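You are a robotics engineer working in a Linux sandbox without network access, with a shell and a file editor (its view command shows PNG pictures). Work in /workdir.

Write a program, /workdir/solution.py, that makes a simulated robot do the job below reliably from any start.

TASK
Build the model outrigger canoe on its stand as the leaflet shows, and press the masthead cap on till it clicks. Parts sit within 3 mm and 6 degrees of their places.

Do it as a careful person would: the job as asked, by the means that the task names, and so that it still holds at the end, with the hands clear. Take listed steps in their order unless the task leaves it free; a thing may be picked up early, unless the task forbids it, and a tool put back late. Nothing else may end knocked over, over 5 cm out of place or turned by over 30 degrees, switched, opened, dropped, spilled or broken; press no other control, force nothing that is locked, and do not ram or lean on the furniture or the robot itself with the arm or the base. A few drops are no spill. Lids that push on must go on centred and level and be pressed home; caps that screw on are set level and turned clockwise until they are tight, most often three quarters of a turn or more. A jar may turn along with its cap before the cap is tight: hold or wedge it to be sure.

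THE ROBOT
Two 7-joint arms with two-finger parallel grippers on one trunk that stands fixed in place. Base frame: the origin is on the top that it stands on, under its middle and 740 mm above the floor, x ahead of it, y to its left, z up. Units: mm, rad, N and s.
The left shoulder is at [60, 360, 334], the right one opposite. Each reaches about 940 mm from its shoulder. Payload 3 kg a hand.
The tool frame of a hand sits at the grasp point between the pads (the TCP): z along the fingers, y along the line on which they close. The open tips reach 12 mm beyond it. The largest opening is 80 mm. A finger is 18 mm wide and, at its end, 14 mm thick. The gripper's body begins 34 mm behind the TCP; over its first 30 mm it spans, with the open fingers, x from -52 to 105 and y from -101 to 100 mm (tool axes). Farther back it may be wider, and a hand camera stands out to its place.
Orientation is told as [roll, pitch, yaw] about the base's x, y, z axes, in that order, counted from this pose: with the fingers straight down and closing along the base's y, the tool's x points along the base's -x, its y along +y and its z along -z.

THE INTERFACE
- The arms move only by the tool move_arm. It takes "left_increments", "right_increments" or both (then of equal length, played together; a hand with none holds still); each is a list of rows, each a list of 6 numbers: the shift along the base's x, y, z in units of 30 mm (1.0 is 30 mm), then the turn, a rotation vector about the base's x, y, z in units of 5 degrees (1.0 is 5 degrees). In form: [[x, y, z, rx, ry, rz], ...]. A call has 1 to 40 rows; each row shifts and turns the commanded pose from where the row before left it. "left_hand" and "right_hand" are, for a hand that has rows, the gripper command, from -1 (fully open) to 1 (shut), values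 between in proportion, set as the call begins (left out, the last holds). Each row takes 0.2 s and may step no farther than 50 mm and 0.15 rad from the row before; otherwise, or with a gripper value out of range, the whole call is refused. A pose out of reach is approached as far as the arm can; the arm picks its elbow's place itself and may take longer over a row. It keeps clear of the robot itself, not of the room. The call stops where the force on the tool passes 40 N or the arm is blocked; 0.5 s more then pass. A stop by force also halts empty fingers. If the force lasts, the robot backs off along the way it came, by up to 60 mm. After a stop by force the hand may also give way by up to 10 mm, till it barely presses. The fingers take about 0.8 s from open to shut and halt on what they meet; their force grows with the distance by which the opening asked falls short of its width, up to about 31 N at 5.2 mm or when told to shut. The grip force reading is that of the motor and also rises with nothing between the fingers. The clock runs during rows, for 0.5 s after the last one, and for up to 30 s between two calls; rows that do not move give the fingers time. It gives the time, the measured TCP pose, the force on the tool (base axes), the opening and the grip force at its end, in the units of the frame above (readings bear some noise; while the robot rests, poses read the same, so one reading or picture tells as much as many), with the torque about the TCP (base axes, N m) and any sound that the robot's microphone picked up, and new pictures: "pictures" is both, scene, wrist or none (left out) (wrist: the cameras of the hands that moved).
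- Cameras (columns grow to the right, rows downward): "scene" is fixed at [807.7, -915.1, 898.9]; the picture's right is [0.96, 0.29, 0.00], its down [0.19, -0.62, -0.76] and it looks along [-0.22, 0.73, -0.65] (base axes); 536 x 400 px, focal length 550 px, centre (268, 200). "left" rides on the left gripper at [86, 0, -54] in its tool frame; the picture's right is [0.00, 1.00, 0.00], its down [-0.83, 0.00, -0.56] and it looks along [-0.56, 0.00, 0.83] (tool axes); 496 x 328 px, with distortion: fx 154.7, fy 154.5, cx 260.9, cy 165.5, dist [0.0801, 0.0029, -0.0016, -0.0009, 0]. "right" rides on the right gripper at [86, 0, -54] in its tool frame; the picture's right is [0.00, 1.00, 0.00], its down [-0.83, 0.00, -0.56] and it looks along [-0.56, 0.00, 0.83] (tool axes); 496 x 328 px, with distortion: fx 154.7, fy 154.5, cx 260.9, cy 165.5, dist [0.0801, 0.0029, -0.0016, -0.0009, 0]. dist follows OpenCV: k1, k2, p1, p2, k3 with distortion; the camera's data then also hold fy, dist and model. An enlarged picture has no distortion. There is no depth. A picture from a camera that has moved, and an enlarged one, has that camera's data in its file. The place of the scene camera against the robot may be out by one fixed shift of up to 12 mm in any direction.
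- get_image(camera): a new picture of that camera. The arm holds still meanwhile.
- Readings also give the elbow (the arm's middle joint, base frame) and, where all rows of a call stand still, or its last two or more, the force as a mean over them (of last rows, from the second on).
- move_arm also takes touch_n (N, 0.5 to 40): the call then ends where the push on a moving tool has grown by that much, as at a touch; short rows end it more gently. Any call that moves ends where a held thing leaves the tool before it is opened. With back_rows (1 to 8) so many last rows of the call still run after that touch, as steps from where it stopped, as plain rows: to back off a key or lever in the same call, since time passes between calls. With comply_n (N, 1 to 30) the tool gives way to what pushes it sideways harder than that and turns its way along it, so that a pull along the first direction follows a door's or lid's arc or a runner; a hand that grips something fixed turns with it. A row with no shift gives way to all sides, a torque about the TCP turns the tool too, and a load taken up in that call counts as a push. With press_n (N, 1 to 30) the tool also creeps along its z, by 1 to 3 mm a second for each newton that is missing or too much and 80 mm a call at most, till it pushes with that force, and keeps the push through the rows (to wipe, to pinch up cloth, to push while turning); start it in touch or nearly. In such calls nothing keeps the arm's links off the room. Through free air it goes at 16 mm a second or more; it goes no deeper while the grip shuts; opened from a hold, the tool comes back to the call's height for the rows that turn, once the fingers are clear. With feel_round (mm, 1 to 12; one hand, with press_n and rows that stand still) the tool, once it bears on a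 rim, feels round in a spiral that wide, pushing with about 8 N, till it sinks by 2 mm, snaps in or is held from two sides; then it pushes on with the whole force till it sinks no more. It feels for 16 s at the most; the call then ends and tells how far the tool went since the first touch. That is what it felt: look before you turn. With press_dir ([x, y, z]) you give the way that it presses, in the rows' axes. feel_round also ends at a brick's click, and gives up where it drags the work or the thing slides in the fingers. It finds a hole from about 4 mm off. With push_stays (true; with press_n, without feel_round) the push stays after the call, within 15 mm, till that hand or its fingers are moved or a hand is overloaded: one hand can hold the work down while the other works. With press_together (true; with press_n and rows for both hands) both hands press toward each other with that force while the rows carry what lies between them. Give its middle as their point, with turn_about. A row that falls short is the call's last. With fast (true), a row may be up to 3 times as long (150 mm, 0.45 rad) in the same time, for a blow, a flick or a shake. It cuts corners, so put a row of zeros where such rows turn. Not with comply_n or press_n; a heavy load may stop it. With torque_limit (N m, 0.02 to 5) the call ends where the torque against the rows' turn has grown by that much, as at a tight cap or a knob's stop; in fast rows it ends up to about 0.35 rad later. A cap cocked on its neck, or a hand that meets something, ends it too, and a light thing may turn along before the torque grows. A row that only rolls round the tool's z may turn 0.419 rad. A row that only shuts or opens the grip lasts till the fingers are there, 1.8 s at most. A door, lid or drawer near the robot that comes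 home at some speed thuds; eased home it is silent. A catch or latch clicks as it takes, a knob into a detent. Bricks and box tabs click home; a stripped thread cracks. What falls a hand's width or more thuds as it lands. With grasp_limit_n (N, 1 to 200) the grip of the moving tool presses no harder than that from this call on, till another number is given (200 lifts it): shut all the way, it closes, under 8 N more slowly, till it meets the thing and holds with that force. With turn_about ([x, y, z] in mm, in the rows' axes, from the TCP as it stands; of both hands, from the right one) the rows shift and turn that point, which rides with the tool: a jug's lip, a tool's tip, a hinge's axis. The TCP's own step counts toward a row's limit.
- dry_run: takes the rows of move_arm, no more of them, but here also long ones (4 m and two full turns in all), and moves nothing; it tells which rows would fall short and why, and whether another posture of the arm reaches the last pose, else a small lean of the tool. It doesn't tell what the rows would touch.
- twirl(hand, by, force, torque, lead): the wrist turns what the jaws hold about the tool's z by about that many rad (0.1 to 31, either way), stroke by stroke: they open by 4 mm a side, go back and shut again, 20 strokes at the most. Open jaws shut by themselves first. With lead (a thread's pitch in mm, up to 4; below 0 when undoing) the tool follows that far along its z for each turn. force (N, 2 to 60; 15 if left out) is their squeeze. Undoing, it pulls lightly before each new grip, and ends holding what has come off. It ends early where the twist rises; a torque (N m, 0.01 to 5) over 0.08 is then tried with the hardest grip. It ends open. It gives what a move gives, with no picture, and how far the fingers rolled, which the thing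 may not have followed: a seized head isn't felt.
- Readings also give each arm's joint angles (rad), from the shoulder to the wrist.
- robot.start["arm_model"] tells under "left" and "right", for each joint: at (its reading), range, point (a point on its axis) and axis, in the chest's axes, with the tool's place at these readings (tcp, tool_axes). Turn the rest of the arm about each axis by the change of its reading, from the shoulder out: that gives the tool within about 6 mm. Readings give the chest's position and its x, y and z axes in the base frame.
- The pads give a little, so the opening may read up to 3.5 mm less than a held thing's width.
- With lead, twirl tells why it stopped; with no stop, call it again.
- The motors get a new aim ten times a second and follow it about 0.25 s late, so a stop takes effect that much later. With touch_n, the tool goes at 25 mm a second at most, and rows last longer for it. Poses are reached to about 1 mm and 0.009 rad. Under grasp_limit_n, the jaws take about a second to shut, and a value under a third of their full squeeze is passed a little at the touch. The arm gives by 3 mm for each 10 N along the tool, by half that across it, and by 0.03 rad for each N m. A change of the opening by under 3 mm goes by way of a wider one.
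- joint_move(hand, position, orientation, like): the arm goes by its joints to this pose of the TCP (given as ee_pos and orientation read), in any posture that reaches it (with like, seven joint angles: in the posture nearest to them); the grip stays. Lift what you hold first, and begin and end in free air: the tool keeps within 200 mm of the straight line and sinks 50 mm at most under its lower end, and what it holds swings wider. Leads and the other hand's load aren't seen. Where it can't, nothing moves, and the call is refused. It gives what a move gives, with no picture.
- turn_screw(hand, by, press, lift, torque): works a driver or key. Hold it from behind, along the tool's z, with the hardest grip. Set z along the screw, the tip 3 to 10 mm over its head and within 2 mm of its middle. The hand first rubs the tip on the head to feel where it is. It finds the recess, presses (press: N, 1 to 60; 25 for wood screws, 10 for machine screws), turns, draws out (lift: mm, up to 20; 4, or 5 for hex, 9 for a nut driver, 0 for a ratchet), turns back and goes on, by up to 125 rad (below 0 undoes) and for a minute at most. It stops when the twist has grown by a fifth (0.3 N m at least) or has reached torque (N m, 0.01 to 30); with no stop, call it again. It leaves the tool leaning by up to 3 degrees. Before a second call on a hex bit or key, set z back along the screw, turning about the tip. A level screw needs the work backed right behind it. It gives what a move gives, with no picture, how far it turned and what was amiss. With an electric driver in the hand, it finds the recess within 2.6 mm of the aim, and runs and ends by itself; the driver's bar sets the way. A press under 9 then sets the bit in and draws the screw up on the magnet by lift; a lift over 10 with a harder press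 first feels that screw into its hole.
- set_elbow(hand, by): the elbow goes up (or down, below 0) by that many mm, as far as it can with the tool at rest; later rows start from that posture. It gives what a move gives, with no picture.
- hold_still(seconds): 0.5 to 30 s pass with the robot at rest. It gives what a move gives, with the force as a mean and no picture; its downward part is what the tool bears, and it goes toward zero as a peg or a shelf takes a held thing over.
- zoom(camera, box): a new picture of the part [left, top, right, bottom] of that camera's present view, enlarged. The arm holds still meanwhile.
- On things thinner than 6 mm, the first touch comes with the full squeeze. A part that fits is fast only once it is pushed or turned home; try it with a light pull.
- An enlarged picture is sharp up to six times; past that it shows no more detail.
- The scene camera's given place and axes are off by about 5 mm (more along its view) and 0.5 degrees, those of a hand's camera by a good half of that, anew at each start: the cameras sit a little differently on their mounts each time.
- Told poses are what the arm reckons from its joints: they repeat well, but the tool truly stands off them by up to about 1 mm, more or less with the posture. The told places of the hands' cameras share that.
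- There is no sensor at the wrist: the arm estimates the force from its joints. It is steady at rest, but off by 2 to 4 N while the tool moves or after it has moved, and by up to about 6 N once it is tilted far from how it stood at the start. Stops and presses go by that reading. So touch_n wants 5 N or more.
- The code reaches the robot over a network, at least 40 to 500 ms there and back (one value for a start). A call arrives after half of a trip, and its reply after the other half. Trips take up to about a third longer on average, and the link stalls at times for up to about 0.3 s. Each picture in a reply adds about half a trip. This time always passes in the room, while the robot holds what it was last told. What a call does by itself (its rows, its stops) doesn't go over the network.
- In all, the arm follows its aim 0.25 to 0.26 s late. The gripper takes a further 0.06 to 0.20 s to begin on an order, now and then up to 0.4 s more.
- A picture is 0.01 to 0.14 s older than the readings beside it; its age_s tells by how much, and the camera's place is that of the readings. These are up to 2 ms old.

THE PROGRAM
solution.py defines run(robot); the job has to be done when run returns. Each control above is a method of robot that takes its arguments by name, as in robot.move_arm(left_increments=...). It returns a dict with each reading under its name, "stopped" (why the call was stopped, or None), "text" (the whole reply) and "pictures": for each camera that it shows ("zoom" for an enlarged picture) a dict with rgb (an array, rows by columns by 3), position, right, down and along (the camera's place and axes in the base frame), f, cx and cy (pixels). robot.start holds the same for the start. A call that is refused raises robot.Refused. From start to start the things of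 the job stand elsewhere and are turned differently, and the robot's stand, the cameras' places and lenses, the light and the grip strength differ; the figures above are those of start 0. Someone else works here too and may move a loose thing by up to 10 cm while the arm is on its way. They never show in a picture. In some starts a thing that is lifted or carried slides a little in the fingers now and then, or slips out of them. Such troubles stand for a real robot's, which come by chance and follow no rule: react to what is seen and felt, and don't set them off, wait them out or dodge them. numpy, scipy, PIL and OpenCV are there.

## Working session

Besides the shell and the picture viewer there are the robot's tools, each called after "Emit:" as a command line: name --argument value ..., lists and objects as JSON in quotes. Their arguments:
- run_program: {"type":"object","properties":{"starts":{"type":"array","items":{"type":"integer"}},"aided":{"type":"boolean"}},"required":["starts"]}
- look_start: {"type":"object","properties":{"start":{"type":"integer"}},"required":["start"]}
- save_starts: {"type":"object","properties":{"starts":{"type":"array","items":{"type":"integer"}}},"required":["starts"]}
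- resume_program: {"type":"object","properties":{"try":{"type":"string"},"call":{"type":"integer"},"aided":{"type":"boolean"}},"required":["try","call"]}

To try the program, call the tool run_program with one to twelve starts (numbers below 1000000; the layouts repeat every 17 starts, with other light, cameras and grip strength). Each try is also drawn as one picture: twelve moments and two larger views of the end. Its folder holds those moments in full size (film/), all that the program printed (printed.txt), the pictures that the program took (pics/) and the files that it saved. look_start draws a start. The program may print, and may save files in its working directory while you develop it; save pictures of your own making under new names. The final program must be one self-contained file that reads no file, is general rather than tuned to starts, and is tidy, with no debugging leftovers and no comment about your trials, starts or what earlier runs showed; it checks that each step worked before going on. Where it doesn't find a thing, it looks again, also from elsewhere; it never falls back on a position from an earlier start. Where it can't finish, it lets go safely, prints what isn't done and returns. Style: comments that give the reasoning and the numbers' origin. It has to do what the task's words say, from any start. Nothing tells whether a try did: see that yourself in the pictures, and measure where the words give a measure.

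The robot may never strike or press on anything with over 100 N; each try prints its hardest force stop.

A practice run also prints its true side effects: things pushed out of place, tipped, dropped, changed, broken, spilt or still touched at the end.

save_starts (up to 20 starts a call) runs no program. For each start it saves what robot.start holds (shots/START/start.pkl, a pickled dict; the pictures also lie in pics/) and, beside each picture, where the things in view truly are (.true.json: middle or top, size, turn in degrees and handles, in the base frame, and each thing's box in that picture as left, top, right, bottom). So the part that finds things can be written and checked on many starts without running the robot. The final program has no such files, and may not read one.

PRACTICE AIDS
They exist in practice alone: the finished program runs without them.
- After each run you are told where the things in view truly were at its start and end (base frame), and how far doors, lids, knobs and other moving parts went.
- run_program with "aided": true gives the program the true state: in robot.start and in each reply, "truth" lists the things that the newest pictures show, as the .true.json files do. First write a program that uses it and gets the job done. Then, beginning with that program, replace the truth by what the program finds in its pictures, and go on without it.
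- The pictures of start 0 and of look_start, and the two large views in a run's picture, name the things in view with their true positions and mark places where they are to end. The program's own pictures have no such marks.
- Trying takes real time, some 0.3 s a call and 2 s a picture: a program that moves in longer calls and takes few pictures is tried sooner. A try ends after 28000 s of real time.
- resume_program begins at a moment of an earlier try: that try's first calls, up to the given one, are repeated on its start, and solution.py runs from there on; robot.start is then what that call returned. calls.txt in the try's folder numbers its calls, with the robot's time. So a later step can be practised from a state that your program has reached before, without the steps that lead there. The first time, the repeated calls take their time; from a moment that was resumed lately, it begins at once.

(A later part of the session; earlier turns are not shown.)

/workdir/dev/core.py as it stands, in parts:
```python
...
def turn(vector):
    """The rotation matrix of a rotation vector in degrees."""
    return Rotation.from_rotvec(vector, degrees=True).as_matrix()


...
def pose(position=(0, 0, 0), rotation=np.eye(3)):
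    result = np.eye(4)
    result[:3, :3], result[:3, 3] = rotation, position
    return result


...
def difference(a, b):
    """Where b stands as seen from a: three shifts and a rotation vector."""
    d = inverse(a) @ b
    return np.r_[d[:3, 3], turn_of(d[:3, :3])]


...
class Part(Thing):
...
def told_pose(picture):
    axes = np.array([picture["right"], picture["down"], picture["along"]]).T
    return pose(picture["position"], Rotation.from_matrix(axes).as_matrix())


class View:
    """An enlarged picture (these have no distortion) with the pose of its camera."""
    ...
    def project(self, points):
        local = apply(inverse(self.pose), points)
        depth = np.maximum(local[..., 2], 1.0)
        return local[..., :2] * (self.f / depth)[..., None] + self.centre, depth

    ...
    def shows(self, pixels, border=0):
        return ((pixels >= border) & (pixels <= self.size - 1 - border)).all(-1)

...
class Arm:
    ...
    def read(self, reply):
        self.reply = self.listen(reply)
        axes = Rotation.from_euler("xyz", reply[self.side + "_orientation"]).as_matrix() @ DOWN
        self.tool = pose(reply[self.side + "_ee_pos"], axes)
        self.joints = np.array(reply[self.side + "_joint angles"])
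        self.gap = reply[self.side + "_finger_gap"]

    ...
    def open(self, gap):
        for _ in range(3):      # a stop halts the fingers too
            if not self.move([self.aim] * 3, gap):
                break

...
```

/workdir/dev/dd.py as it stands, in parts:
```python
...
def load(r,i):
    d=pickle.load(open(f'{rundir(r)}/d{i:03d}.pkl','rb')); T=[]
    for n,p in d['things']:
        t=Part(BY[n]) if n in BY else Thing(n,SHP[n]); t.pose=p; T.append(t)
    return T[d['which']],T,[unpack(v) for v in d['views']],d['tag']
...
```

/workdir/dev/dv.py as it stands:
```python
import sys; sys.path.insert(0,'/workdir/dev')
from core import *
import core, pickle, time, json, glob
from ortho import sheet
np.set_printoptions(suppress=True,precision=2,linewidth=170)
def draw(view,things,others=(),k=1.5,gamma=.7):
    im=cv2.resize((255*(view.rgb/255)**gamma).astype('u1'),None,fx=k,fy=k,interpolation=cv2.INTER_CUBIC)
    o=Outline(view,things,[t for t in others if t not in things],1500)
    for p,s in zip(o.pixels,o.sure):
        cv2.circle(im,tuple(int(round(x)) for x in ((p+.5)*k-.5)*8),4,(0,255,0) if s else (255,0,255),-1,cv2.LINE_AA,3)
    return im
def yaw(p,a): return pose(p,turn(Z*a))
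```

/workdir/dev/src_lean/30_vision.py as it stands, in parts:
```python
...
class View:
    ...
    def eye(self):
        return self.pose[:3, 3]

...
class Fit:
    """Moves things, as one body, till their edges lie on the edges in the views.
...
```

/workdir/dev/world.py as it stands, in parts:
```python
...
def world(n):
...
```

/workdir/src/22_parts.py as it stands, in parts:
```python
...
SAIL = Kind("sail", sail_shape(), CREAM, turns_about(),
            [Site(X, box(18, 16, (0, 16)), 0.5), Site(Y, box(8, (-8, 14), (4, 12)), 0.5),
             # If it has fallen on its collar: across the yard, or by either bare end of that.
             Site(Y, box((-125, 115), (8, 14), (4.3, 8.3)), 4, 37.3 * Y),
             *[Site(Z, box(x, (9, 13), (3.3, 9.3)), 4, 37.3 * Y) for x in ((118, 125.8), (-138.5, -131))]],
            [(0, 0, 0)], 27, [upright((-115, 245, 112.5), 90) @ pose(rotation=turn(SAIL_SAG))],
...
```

```bash
cd /workdir
for d in runs/024_*; do echo $d; sed -n '/===== sail/,$p' $d/log.txt | grep -E "^inspect sail|^sits sail|^proud|^seated sail" | cut -c1-120 | head -8; done
```

```text
runs/024_start102
inspect sail 0.97 (337.1 254.6 112.4) (-0.05 -0.07 1.00) (0.62 -5.29 89.7)
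proud (-0.92) [1.01 0.25]
inspect sail 0.96 (505.2 10.7 203.2) (-0.07 -0.12 0.99) (2.07 -8.65 91.3)
sits sail 0.90 1.95 (0.69 0.16 -0.56 -2.95 -4.54 1.30)
seated sail 0.96 489 (0.29 0.22 -0.06 -0.72 -1.34 1.35)
seated sail 0.99 1533 (-0.43 0.23 0.03 2.08 1.01 -1.34)
sits sail 0.59 1.89 (-0.13 0.52 -0.25 -0.74 -3.63 1.15)
sits sail 0.63 1.75 (-0.22 0.56 -0.19 -0.85 -3.67 1.06)
runs/024_start1069
inspect sail 0.98 (436.8 254.2 112.9) (-0.05 -0.07 1.00) (0.69 -5.34 89.3)
proud (-0.74) [0.78 0.37]
inspect sail 0.95 (602.3 11.1 203.1) (-0.08 -0.12 0.99) (1.75 -8.88 88.8)
sits sail 0.87 1.10 (0.39 -0.10 -0.77 -2.73 -3.93 -0.74)
seated sail 0.96 450 (0.06 0.05 -0.06 -0.56 -0.70 -0.70)
seated sail 0.98 1425 (-0.28 0.22 -0.24 1.47 0.19 -1.03)
sits sail 1.01 1.34 (-0.11 0.18 -0.99 -1.27 -3.89 -0.76)
sits sail 1.23 1.19 (0.09 0.21 -1.21 -1.34 -3.80 -0.67)
runs/024_start1553
inspect sail 0.97 (437.3 154.2 113.7) (-0.05 -0.07 1.00) (0.91 -5.49 89.5)
proud (-0.65) [0.70 0.27]
inspect sail 0.96 (604.1 -87.8 204.1) (-0.08 -0.11 0.99) (1.43 -8.40 89.7)
sits sail 0.79 0.99 (0.72 0.18 0.27 -2.85 -3.91 -0.42)
seated sail 0.95 496 (0.33 0.04 -0.00 -0.64 -0.40 -0.49)
seated sail 0.96 1944 (-0.11 0.20 -0.14 0.07 0.08 -0.03)
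sits sail 0.63 0.72 (0.04 0.51 -0.37 -2.76 -3.69 0.24)
sits sail 0.57 0.66 (0.04 0.45 -0.34 -2.70 -3.66 0.22)
runs/024_start1674
inspect sail 0.97 (386.3 254.2 113.1) (-0.05 -0.07 1.00) (0.87 -5.20 89.7)
proud (-0.13) [0.39 0.34]
inspect sail 0.95 (551.8 9.90 203.7) (-0.07 -0.11 0.99) (1.90 -8.46 90.2)
sits sail 0.53 0.88 (0.52 -0.05 -0.00 -2.59 -4.08 0.10)
seated sail 0.95 458 (0.18 -0.11 -0.01 -0.38 -0.80 0.11)
seated sail 0.96 1923 (-0.08 -0.03 -0.07 0.10 0.17 -0.01)
sits sail 0.58 1.93 (-0.21 -0.27 -0.48 -2.49 -4.00 1.78)
sits sail 0.58 1.80 (-0.23 -0.31 -0.44 -2.41 -3.94 1.67)
runs/024_start1797
inspect sail 0.98 (436.8 254.2 112.8) (-0.05 -0.07 1.00) (0.82 -5.36 89.3)
proud (-1.02) [1.28 0.56]
inspect sail 0.96 (602.7 11.8 203.9) (-0.08 -0.12 0.99) (1.72 -8.69 90.0)
sits sail 0.56 1.36 (0.55 -0.03 0.11 -3.02 -4.34 0.31)
seated sail 0.96 450 (0.27 -0.10 -0.01 -0.78 -1.02 0.31)
seated sail 0.97 1594 (-0.36 0.28 -0.30 2.00 0.26 -1.42)
sits sail 1.02 1.71 (-0.13 0.24 -0.98 -0.83 -4.19 0.51)
sits sail 1.02 1.62 (-0.14 0.29 -0.97 -0.91 -4.14 0.51)
runs/024_start1918
inspect sail 0.97 (436.6 104.5 112.9) (-0.05 -0.07 1.00) (0.87 -5.34 89.3)
proud (-0.38) [0.61 0.47]
inspect sail 0.97 (604.2 -139.2 203.5) (-0.08 -0.12 0.99) (1.86 -8.83 89.6)
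sits sail 0.60 1.01 (0.58 0.16 -0.03 -2.97 -3.93 -0.18)
seated sail 0.96 493 (0.28 -0.03 -0.01 -0.76 -0.60 -0.19)
seated sail 0.98 1931 (-0.12 0.36 -0.00 1.74 0.03 -1.33)
sits sail 0.84 1.15 (0.33 0.11 -0.76 -1.27 -3.94 -0.22)
sits sail 0.82 1.03 (0.36 0.15 -0.72 -1.35 -3.87 -0.17)
runs/024_start2039
inspect sail 0.95 (387.2 254.4 112.8) (-0.05 -0.07 1.00) (0.62 -5.33 89.7)
proud (-0.41) [0.57 0.35]
inspect sail 0.93 (554.0 11.3 203.8) (-0.07 -0.12 0.99) (1.94 -8.62 90.2)
sits sail 0.60 0.82 (0.58 0.11 0.08 -2.76 -3.89 0.09)
seated sail 0.93 454 (0.24 0.02 -0.01 -0.51 -0.60 0.08)
seated sail 0.96 1584 (-0.06 0.17 -0.10 1.72 0.18 -1.27)
sits sail 0.87 2.15 (0.41 0.21 -0.73 -0.89 -3.82 -1.63)
sits sail 0.99 1.87 (0.51 0.34 -0.78 -1.05 -3.69 -1.42)
runs/024_start2144
inspect sail 0.97 (437.2 103.9 113.4) (-0.05 -0.07 1.00) (0.77 -5.22 89.9)
proud (-0.61) [0.65 0.28]
inspect sail 0.95 (602.9 -140.5 203.7) (-0.08 -0.12 0.99) (1.79 -9.25 89.4)
sits sail 0.84 1.31 (0.75 0.21 -0.32 -2.93 -4.18 -0.63)
seated sail 0.95 496 (0.39 0.08 -0.03 -0.72 -0.87 -0.64)
seated sail 0.97 1951 (-0.40 -0.01 0.10 0.07 0.05 -0.03)
sits sail 0.52 1.21 (-0.04 -0.14 -0.50 -2.97 -4.21 -0.20)
sits sail 0.51 1.10 (0.01 -0.17 -0.48 -2.93 -4.11 -0.18)
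runs/024_start2504
inspect sail 0.96 (436.9 104.3 113.4) (-0.05 -0.07 1.00) (0.70 -5.20 89.5)
proud (-0.53) [0.57 0.34]
inspect sail 0.96 (604.4 -140.0 204.3) (-0.07 -0.11 0.99) (1.69 -8.46 90.2)
sits sail 0.87 1.03 (0.76 0.03 0.43 -2.80 -4.02 0.43)
seated sail 0.96 494 (0.43 -0.06 0.02 -0.57 -0.55 0.37)
seated sail 0.97 1929 (-0.05 -0.01 0.06 0.16 0.09 -0.05)
sits sail 0.60 0.73 (0.37 -0.26 -0.39 -2.76 -3.78 0.05)
sits sail 0.61 0.68 (0.39 -0.27 -0.38 -2.73 -3.72 0.05)
runs/024_start948
```

```bash
cd /workdir; cat dev/sv.py | head -40; cat runs/028_start4086/pics/$(ls runs/028_start4086/pics | grep json | tail -n 1); echo; sed -n '/^class View/,/^class Fit/p' src/30_vision.py | head -70; for d in runs/0*; do [ -f $d/log.txt ] && sed -n '/===== cap/,$p' $d/log.txt | grep -q "===== sail" && echo $d; done
```

```text
exec(open('/workdir/dev/dv.py').read())
import hooks, lay
def _plog(*a): print(*[hooks._f(x) for x in a])
core.log=_plog
def unpack(d): return View(d,d['pose'],d['grey'],[Thing('f',fingers_shape(round(g)),p) for g,p in d['hands']]+[Thing(n,{k.name:k for k in KINDS}[n].shape,p) for n,p in d.get('load',[])],d['station'])
def survey(n):
    d=pickle.load(open(sorted(glob.glob(f'/workdir/runs/*_start{n}/survey.pkl'))[-1],'rb'))
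    return [unpack(v) for v in d['views']],Thing('board',BOARD,d['stand']@inverse(STAND_ON_BOARD)),Thing('stand',STAND,d['stand']),d
KINDS=[HULL,SAIL,MAST,FLOAT,FLOAT,BOOM,BOOM,RUDDER,TILLER,BLOCK,SEAT,CAP]
{"position": [678.9, 36.5, 340.7], "right": [0.8651, -0.5017, 0.001], "down": [-0.4163, -0.7168, 0.5593], "along": [-0.2799, -0.4842, -0.829], "f": 774.8, "cx": 261.8, "cy": -115.4, "age_s": 0.04}
class View:
    """An enlarged picture (these have no distortion) with the pose of its camera."""

    def __init__(self, picture, where, grey=None, hands=(), station=None):
        self.pose = where
        self.f = picture["f"]
        self.centre = np.array([picture["cx"], picture["cy"]]) - 0.5    # pixel 0 spans 0 to 1
        self.rgb = np.asarray(picture["rgb"], np.uint8)
        self.size = np.array(self.rgb.shape[1::-1])
        self.grey = grey            # the colour of the grey board in this camera
        self.hands = list(hands)    # fingers that may hide something
        self.station = station      # pictures taken without moving in between share one

    @property
    def eye(self):
        return self.pose[:3, 3]

    def project(self, points):
        local = apply(inverse(self.pose), points)
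        depth = np.maximum(local[..., 2], 1.0)
        return local[..., :2] * (self.f / depth)[..., None] + self.centre, depth

    def rays(self, pixels):
        local = np.c_[(np.reshape(pixels, (-1, 2)) - self.centre) / self.f,
                      np.ones(np.size(pixels) // 2)]
        return unit(local @ self.pose[:3, :3].T)

    def shows(self, pixels, border=0):
        return ((pixels >= border) & (pixels <= self.size - 1 - border)).all(-1)

    def flow(self, points, frame):
        """How pixels move (n, 2, 6) when their points are nudged in frame."""
        local = apply(inverse(self.pose), points)
        axes = self.pose[:3, :3].T
        slope = axes[None, :2] - (local[:, :2] / local[:, 2:])[..., None] * axes[2]
        slope *= (self.f / local[:, 2])[:, None, None]
        lever = np.radians(np.cross((points - frame[:3, 3])[:, None], slope))
        return np.concatenate([slope @ frame[:3, :3], lever @ frame[:3, :3]], 2)

    # What is worked out from a picture takes megabytes, so only the latest results are kept.

    @functools.lru_cache(maxsize=4)
    def smooth(self):
        """Squares of pixel values go with the light; blurring those leaves edges where they are."""
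        return np.sqrt(cv2.GaussianBlur(np.float32(self.rgb) ** 2, (0, 0), 0.7))

    @functools.lru_cache(maxsize=18)
    def paints(self):
        return np.uint8(255 * paint_chances(self.smooth(), self.grey))

    def likeness(self, paint):
        """For each pixel, from 0 to 1, how well its colour suits a paint."""
        return self.paints()[paint] / np.float32(255)

    @functools.lru_cache(maxsize=8)
    def edges(self):
        """The strength of the edges (0 to 255) that face each of six ways, 30 degrees apart."""
        smooth = cv2.GaussianBlur(contrast_scale(self.smooth()), (0, 0), 0.7)
        dx, dy = (cv2.Sobel(smooth, -1, *order, scale=1 / 8) for order in ((1, 0), (0, 1)))
        xx, xy, yy = (sum(cv2.split(product)) for product in (dx * dx, dx * dy, dy * dy))
        strength, maps = 255 * saturate(np.sqrt(xx + yy)), []
        for c, s in WAYS[:6]:
            share = (c * c * xx + 2 * c * s * xy + s * s * yy) / (xx + yy + 1e-9)
            maps.append(np.uint8(strength * np.square(np.square(share))))
        return maps

    @functools.lru_cache(maxsize=20)
    def edge_maps(self, paint, blur):
        """For each of WAYS, how near a pixel is to an edge that has the paint behind it."""
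```

```bash
cd /workdir; tail -n 135 runs/028_start4086/calls.txt | awk '{printf "%s:%s:%s ", $1,int($2),substr($4,1,1)}'; echo; ls runs/028_start4086/pics | grep png | tail -n 36 | tr '\n' ' '; sed -n '/===== cap/,$p' runs/024_start1674/log.txt | grep -vE "guess|#" | head -36 | cut -c1-170
```

```text
578:996:z 579:996:z 580:997:m 581:999:m 582:1001:m 583:1003:m 584:1009:m 585:1010:j 586:1016:m 587:1017:h 588:1017:z 589:1022:m 590:1023:h 591:1023:z 592:1030:m 593:1031:j 594:1037:m 595:1038:h 596:1038:z 597:1042:m 598:1044:h 599:1044:z 600:1052:m 601:1054:h 602:1054:z 603:1055:m 604:1057:m 605:1058:m 606:1059:m 607:1061:m 608:1063:m 609:1065:h 610:1065:z 611:1065:z 612:1070:m 613:1072:h 614:1072:z 615:1072:z 616:1075:m 617:1077:m 618:1078:h 619:1078:z 620:1079:m 621:1081:h 622:1081:z 623:1082:z 624:1082:z 625:1084:m 626:1085:m 627:1086:m 628:1087:m 629:1092:m 630:1093:h 631:1094:z 632:1094:z 633:1096:m 634:1097:m 635:1099:m 636:1101:m 637:1107:m 638:1108:j 639:1114:m 640:1115:h 641:1115:z 642:1119:m 643:1121:h 644:1121:z 645:1127:m 646:1129:j 647:1136:m 648:1137:h 649:1138:z 650:1142:m 651:1143:h 652:1143:z 653:1147:m 654:1148:h 655:1148:z 656:1150:m 657:1151:m 658:1152:m 659:1154:m 660:1156:m 661:1158:m 662:1159:h 663:1159:z 664:1164:m 665:1165:h 666:1165:z 667:1166:m 668:1168:m 669:1169:h 670:1169:z 671:1171:m 672:1172:h 673:1173:z 674:1174:m 675:1175:h 676:1175:z 677:1177:z 678:1178:m 679:1179:m 680:1181:m 681:1182:m 682:1185:m 683:1186:m 684:1187:m 685:1188:m 686:1189:m 687:1191:m 688:1193:m 689:1200:m 690:1201:j 691:1207:m 692:1208:h 693:1209:z 694:1213:m 695:1214:h 696:1214:z 697:1220:m 698:1221:h 699:1221:z 700:1221:z 701:1222:z 702:1222:z 703:1222:z 704:1231:m 705:1232:h 706:1232:z 707:1232:z 708:1233:z 709:1233:z 710:1233:z 711:1266:m 712:1268:j 
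648_zoom.png 651_zoom.png 654_zoom.png 663_zoom.png 664_zoom.png 667_zoom.png 668_zoom.png 672_zoom.png 675_zoom.png 676_zoom.png 677_zoom.png 684_zoom.png 685_zoom.png 695_zoom.png 698_zoom.png 703_zoom.png 706_zoom.png 709_zoom.png 717_zoom.png 720_zoom.png 724_zoom.png 728_zoom.png 731_zoom.png 732_zoom.png 748_zoom.png 751_zoom.png 754_zoom.png 755_zoom.png 756_zoom.png 757_zoom.png 758_zoom.png 761_zoom.png 762_zoom.png 763_zoom.png 764_zoom.png 765_zoom.png ===== cap 1091.80 cpu 131 rss 433
inspect cap 0.94 (433.9 269.7 20.7) (-0.01 -0.01 1.00) (-0.56 -0.61 144.3)
plan left cap cost 0.45 grip (0.39 0.00 15.5) 15.00 31.00 31.00 [-120.02 (0.32 -6.96 -0.00)] [-119.78 (0.13 -4.54 -0.00)] high 257.58 caution 1 legs 1 1 tries 1 591
ready 0.95 113 (0.25 -0.35 0.65 0.57 -0.03 -0.35)
  eased (1.29 0.18 -0.35) (0.21 0.45 -0.17) (1.99 0.86 -0.77)
gripped 13.70 15.00 (0.25 0.79 0.32 0.21 0.45 -0.17) (0.80 0.80 -0.20)
in hand 1 0.88 61 (1.08 0.11 -1.23 -0.14 0.57 0.02) 13.70
in hand 1 0.90 62 (0.17 -0.03 -0.13 -0.14 -0.71 0.02) 13.70
model 0.92 365 (0.26 0.49 -0.04 0.00 -0.00 0.09)
seated mast 0.78 603 (-0.16 -0.58 0.10 -0.37 0.23 0.23)
in hand 1 0.90 64 (0.06 -0.00 -0.07 -0.12 -0.38 0.01) 13.70
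  eased (0.07 -0.22 0.15) (-0.25 0.19 -0.05) (2.76 1.10 -1.22)
   ! 1154.00  snap
down (1.42 -0.24 0.43) (0.10 0.60 8.30)
inspect cap 0.96 (553.0 9.20 227.9) (-0.05 -0.05 1.00) (1.08 -4.00 62.0)
model 0.94 275 (-0.27 -0.10 -0.19 0.00 0.00 -0.03)
seated mast 0.67 549 (0.54 1.25 0.14 0.12 -0.34 1.24)
sits cap 0.62 0.92 (-0.19 -0.59 0.06 -0.69 -0.61 0.00)
seated cap 0.95 141 (-0.25 -0.50 -0.03 -0.41 -0.25 0.01)
model 0.83 1813 (0.38 -0.24 0.35 0.01 0.01 -0.06)
seated hull 0.79 2811 (0.09 -0.03 0.19 0.05 -0.04 -0.02)
sits hull 0.84 0.17 (-0.53 0.25 0.60 0.01 -0.02 -0.17)
sits hull 0.78 0.15 (-0.46 0.24 0.58 -0.02 0.00 -0.14)
review hull [[0.87 True] [0.87 True]]
seated float 0.78 370 (-0.14 0.06 0.15 0.03 -0.02 -0.29)
sits float 0.84 0.89 (-0.35 0.22 0.73 0.76 -0.00 -0.46)
sits float 0.64 0.58 (-0.26 0.17 0.57 0.42 0.00 -0.39)
review float [[0.69 True] [0.68 True]]
seated float 0.92 275 (0.02 0.02 0.12 0.02 0.08 -0.18)
sits float 0.91 0.43 (0.65 -0.30 0.56 0.25 0.11 -0.33)
sits float 0.74 0.27 (-0.49 0.27 0.48 0.06 -0.10 -0.24)
review float [[0.89 True] [0.91 True]]
seated boom 0.93 572 (-0.09 -0.00 -0.05 0.00 0.00 -0.11)
sits boom 1.02 3.54 (-0.07 1.00 0.21 3.54 0.11 -0.17)
sits boom 0.96 3.33 (0.14 -0.93 0.23 -3.32 -0.04 -0.15)
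review boom [[0.96 True] [0.96 True]]
```

```bash
cd /workdir; cat > /tmp/y1.py <<'E'
import sys,json
exec(open('/workdir/dev/world.py').read())
from PIL import Image
core.log=lambda *a:None
for n in map(int,sys.argv[1:]):
    fixed,parts=world(n%17); st=fixed[1].pose
    F=sorted(glob.glob(f'/workdir/runs/*_start{n}/pics/*_zoom.json'),key=lambda f:int(f.split('/')[-1].split('_')[0]))[-48:]
    V=[]
    for f in F:
        d=json.load(open(f)); d['rgb']=np.array(Image.open(f[:-4]+'png').convert('RGB')); V.append(View(d,told_pose(d),np.array([110.,112,105]),[],object()))
    out=[]
    for i in range(len(V)):
        for j in range(i+1,min(i+6,len(V))):
            a,b=V[i],V[j]
            if max(a.f,b.f)>420 or np.linalg.norm(a.eye-b.eye)<60 or min(a.eye[2],b.eye[2])<300: continue
            s=Part(SAIL); s.pose=st@pose((2,5,179),turn((-4.3,-6.6,0)))
            if not all(v.shows(v.project(s.pose[:3,3])[0]) for v in (a,b)): continue
            Fit([s],[a,b],[],(2,2,2,1.5,1.5,3),s.pose); f=Fit([s],[a,b],[],(2,2,2,1.5,1.5,3),s.pose,search=False)
            if f.score>.7 and f.count>200: out.append(f'{i-48},{j-48}: {difference(st,s.pose)[3:].round(1)} {f.score:.2f}')
            break
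    print(n,' | '.join(out),flush=True)
E
(python3 /tmp/y1.py 4086 13269 14293 3402 11224 6132 2>&1 | tail -n 8 > /tmp/o1.txt & python3 /tmp/y1.py 10201 5108 7154 8176 9180 12245 2>&1 | tail -n 8 > /tmp/o2.txt; wait); cat /tmp/o1.txt /tmp/o2.txt | cut -c1-300
```

```text
4086 -27,-23: [-4.8 -7.4  1.5] 0.82 | -23,-22: [-4.3 -6.8  0.8] 0.92 | -10,-5: [-4.5 -6.   3.1] 0.84 | -7,-5: [-4.5 -6.   3.1] 0.80
13269 -27,-23: [-4.1 -7.4  1.9] 0.80 | -23,-22: [-4.  -6.4  1.2] 0.92 | -10,-5: [-2.7 -5.7  3. ] 0.95 | -7,-5: [-2.8 -5.7  3. ] 0.87
14293 -23,-22: [-4.5 -6.5  0.1] 0.90 | -10,-5: [-2.6 -5.8  2.2] 0.92 | -7,-5: [-2.6 -5.8  2.2] 0.79
3402 -31,-27: [-2.6 -7.   0.7] 0.73 | -27,-23: [-3.8 -7.   0.9] 0.83 | -23,-22: [-3.8 -6.4  0.6] 0.89 | -10,-5: [-3.4 -5.9  1.9] 0.90 | -7,-5: [-3.4 -5.6  1.8] 0.78
11224 -27,-23: [-4.  -7.4  1.1] 0.83 | -23,-22: [-4.5 -6.7  1.1] 0.93 | -10,-5: [-1.6 -6.4  1.7] 0.81 | -7,-5: [-1.7 -6.4  1.7] 0.82
6132 -23,-22: [-3.7 -6.1 -2.2] 0.92 | -10,-5: [-3.1 -5.7 -2.4] 0.90 | -7,-5: [-3.1 -5.5 -2.3] 0.77
10201 -37,-33: [-2.9 -6.9  1.3] 0.72 | -33,-29: [-5.2 -7.3 -0.8] 0.73 | -29,-28: [-4.1 -6.4 -1.5] 0.93 | -10,-5: [-3.4 -5.5 -2.6] 0.94 | -7,-5: [-3.5 -5.5 -2.6] 0.93
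5108 -35,-34: [-5.4 -5.8 -0.6] 0.85 | -22,-17: [-3.1 -5.6 -0.4] 0.89 | -19,-17: [-3.1 -5.6 -0.4] 0.73 | -14,-10: [-4.3 -5.8  0.8] 0.86 | -10,-5: [-4.2 -5.3  0.4] 0.87 | -7,-5: [-4.1 -5.3  0.5] 0.80
7154 -31,-27: [-2.9 -6.2  1.2] 0.70 | -27,-23: [-3.5 -7.4  0.6] 0.83 | -23,-22: [-4.4 -5.5  0.2] 0.92 | -10,-5: [-2.7 -6.   1.2] 0.93 | -7,-5: [-2.7 -5.7  1.3] 0.78
8176 -31,-27: [-3.  -6.1  1.9] 0.76 | -27,-23: [-4.9 -6.8  0.7] 0.78 | -23,-22: [-3.6 -7.  -0.2] 0.89 | -10,-5: [-3.2 -5.9  0.5] 0.95 | -7,-5: [-3.2 -5.8  0.6] 0.77
9180 -28,-27: [-6.7 -6.3  1.2] 0.85 | -10,-5: [-4.8 -5.2  0.9] 0.82 | -7,-5: [-4.9 -5.2  0.8] 0.82
12245 -27,-23: [-3.8 -7.2  0.5] 0.83 | -23,-22: [-2.8 -6.4 -0.5] 0.80 | -7,-5: [-2.3 -5.4  0. ] 0.79
```

```bash
cd /workdir; cmp solution.py dev/final_028.py && echo same; python3 -c "print([n%17 for n in (170003,221007,272010,340011,425015,510002,595008,680000,765014,850006,901012,952009)])"
```

```text
same
[3, 7, 10, 11, 15, 2, 8, 0, 14, 6, 12, 9]
```

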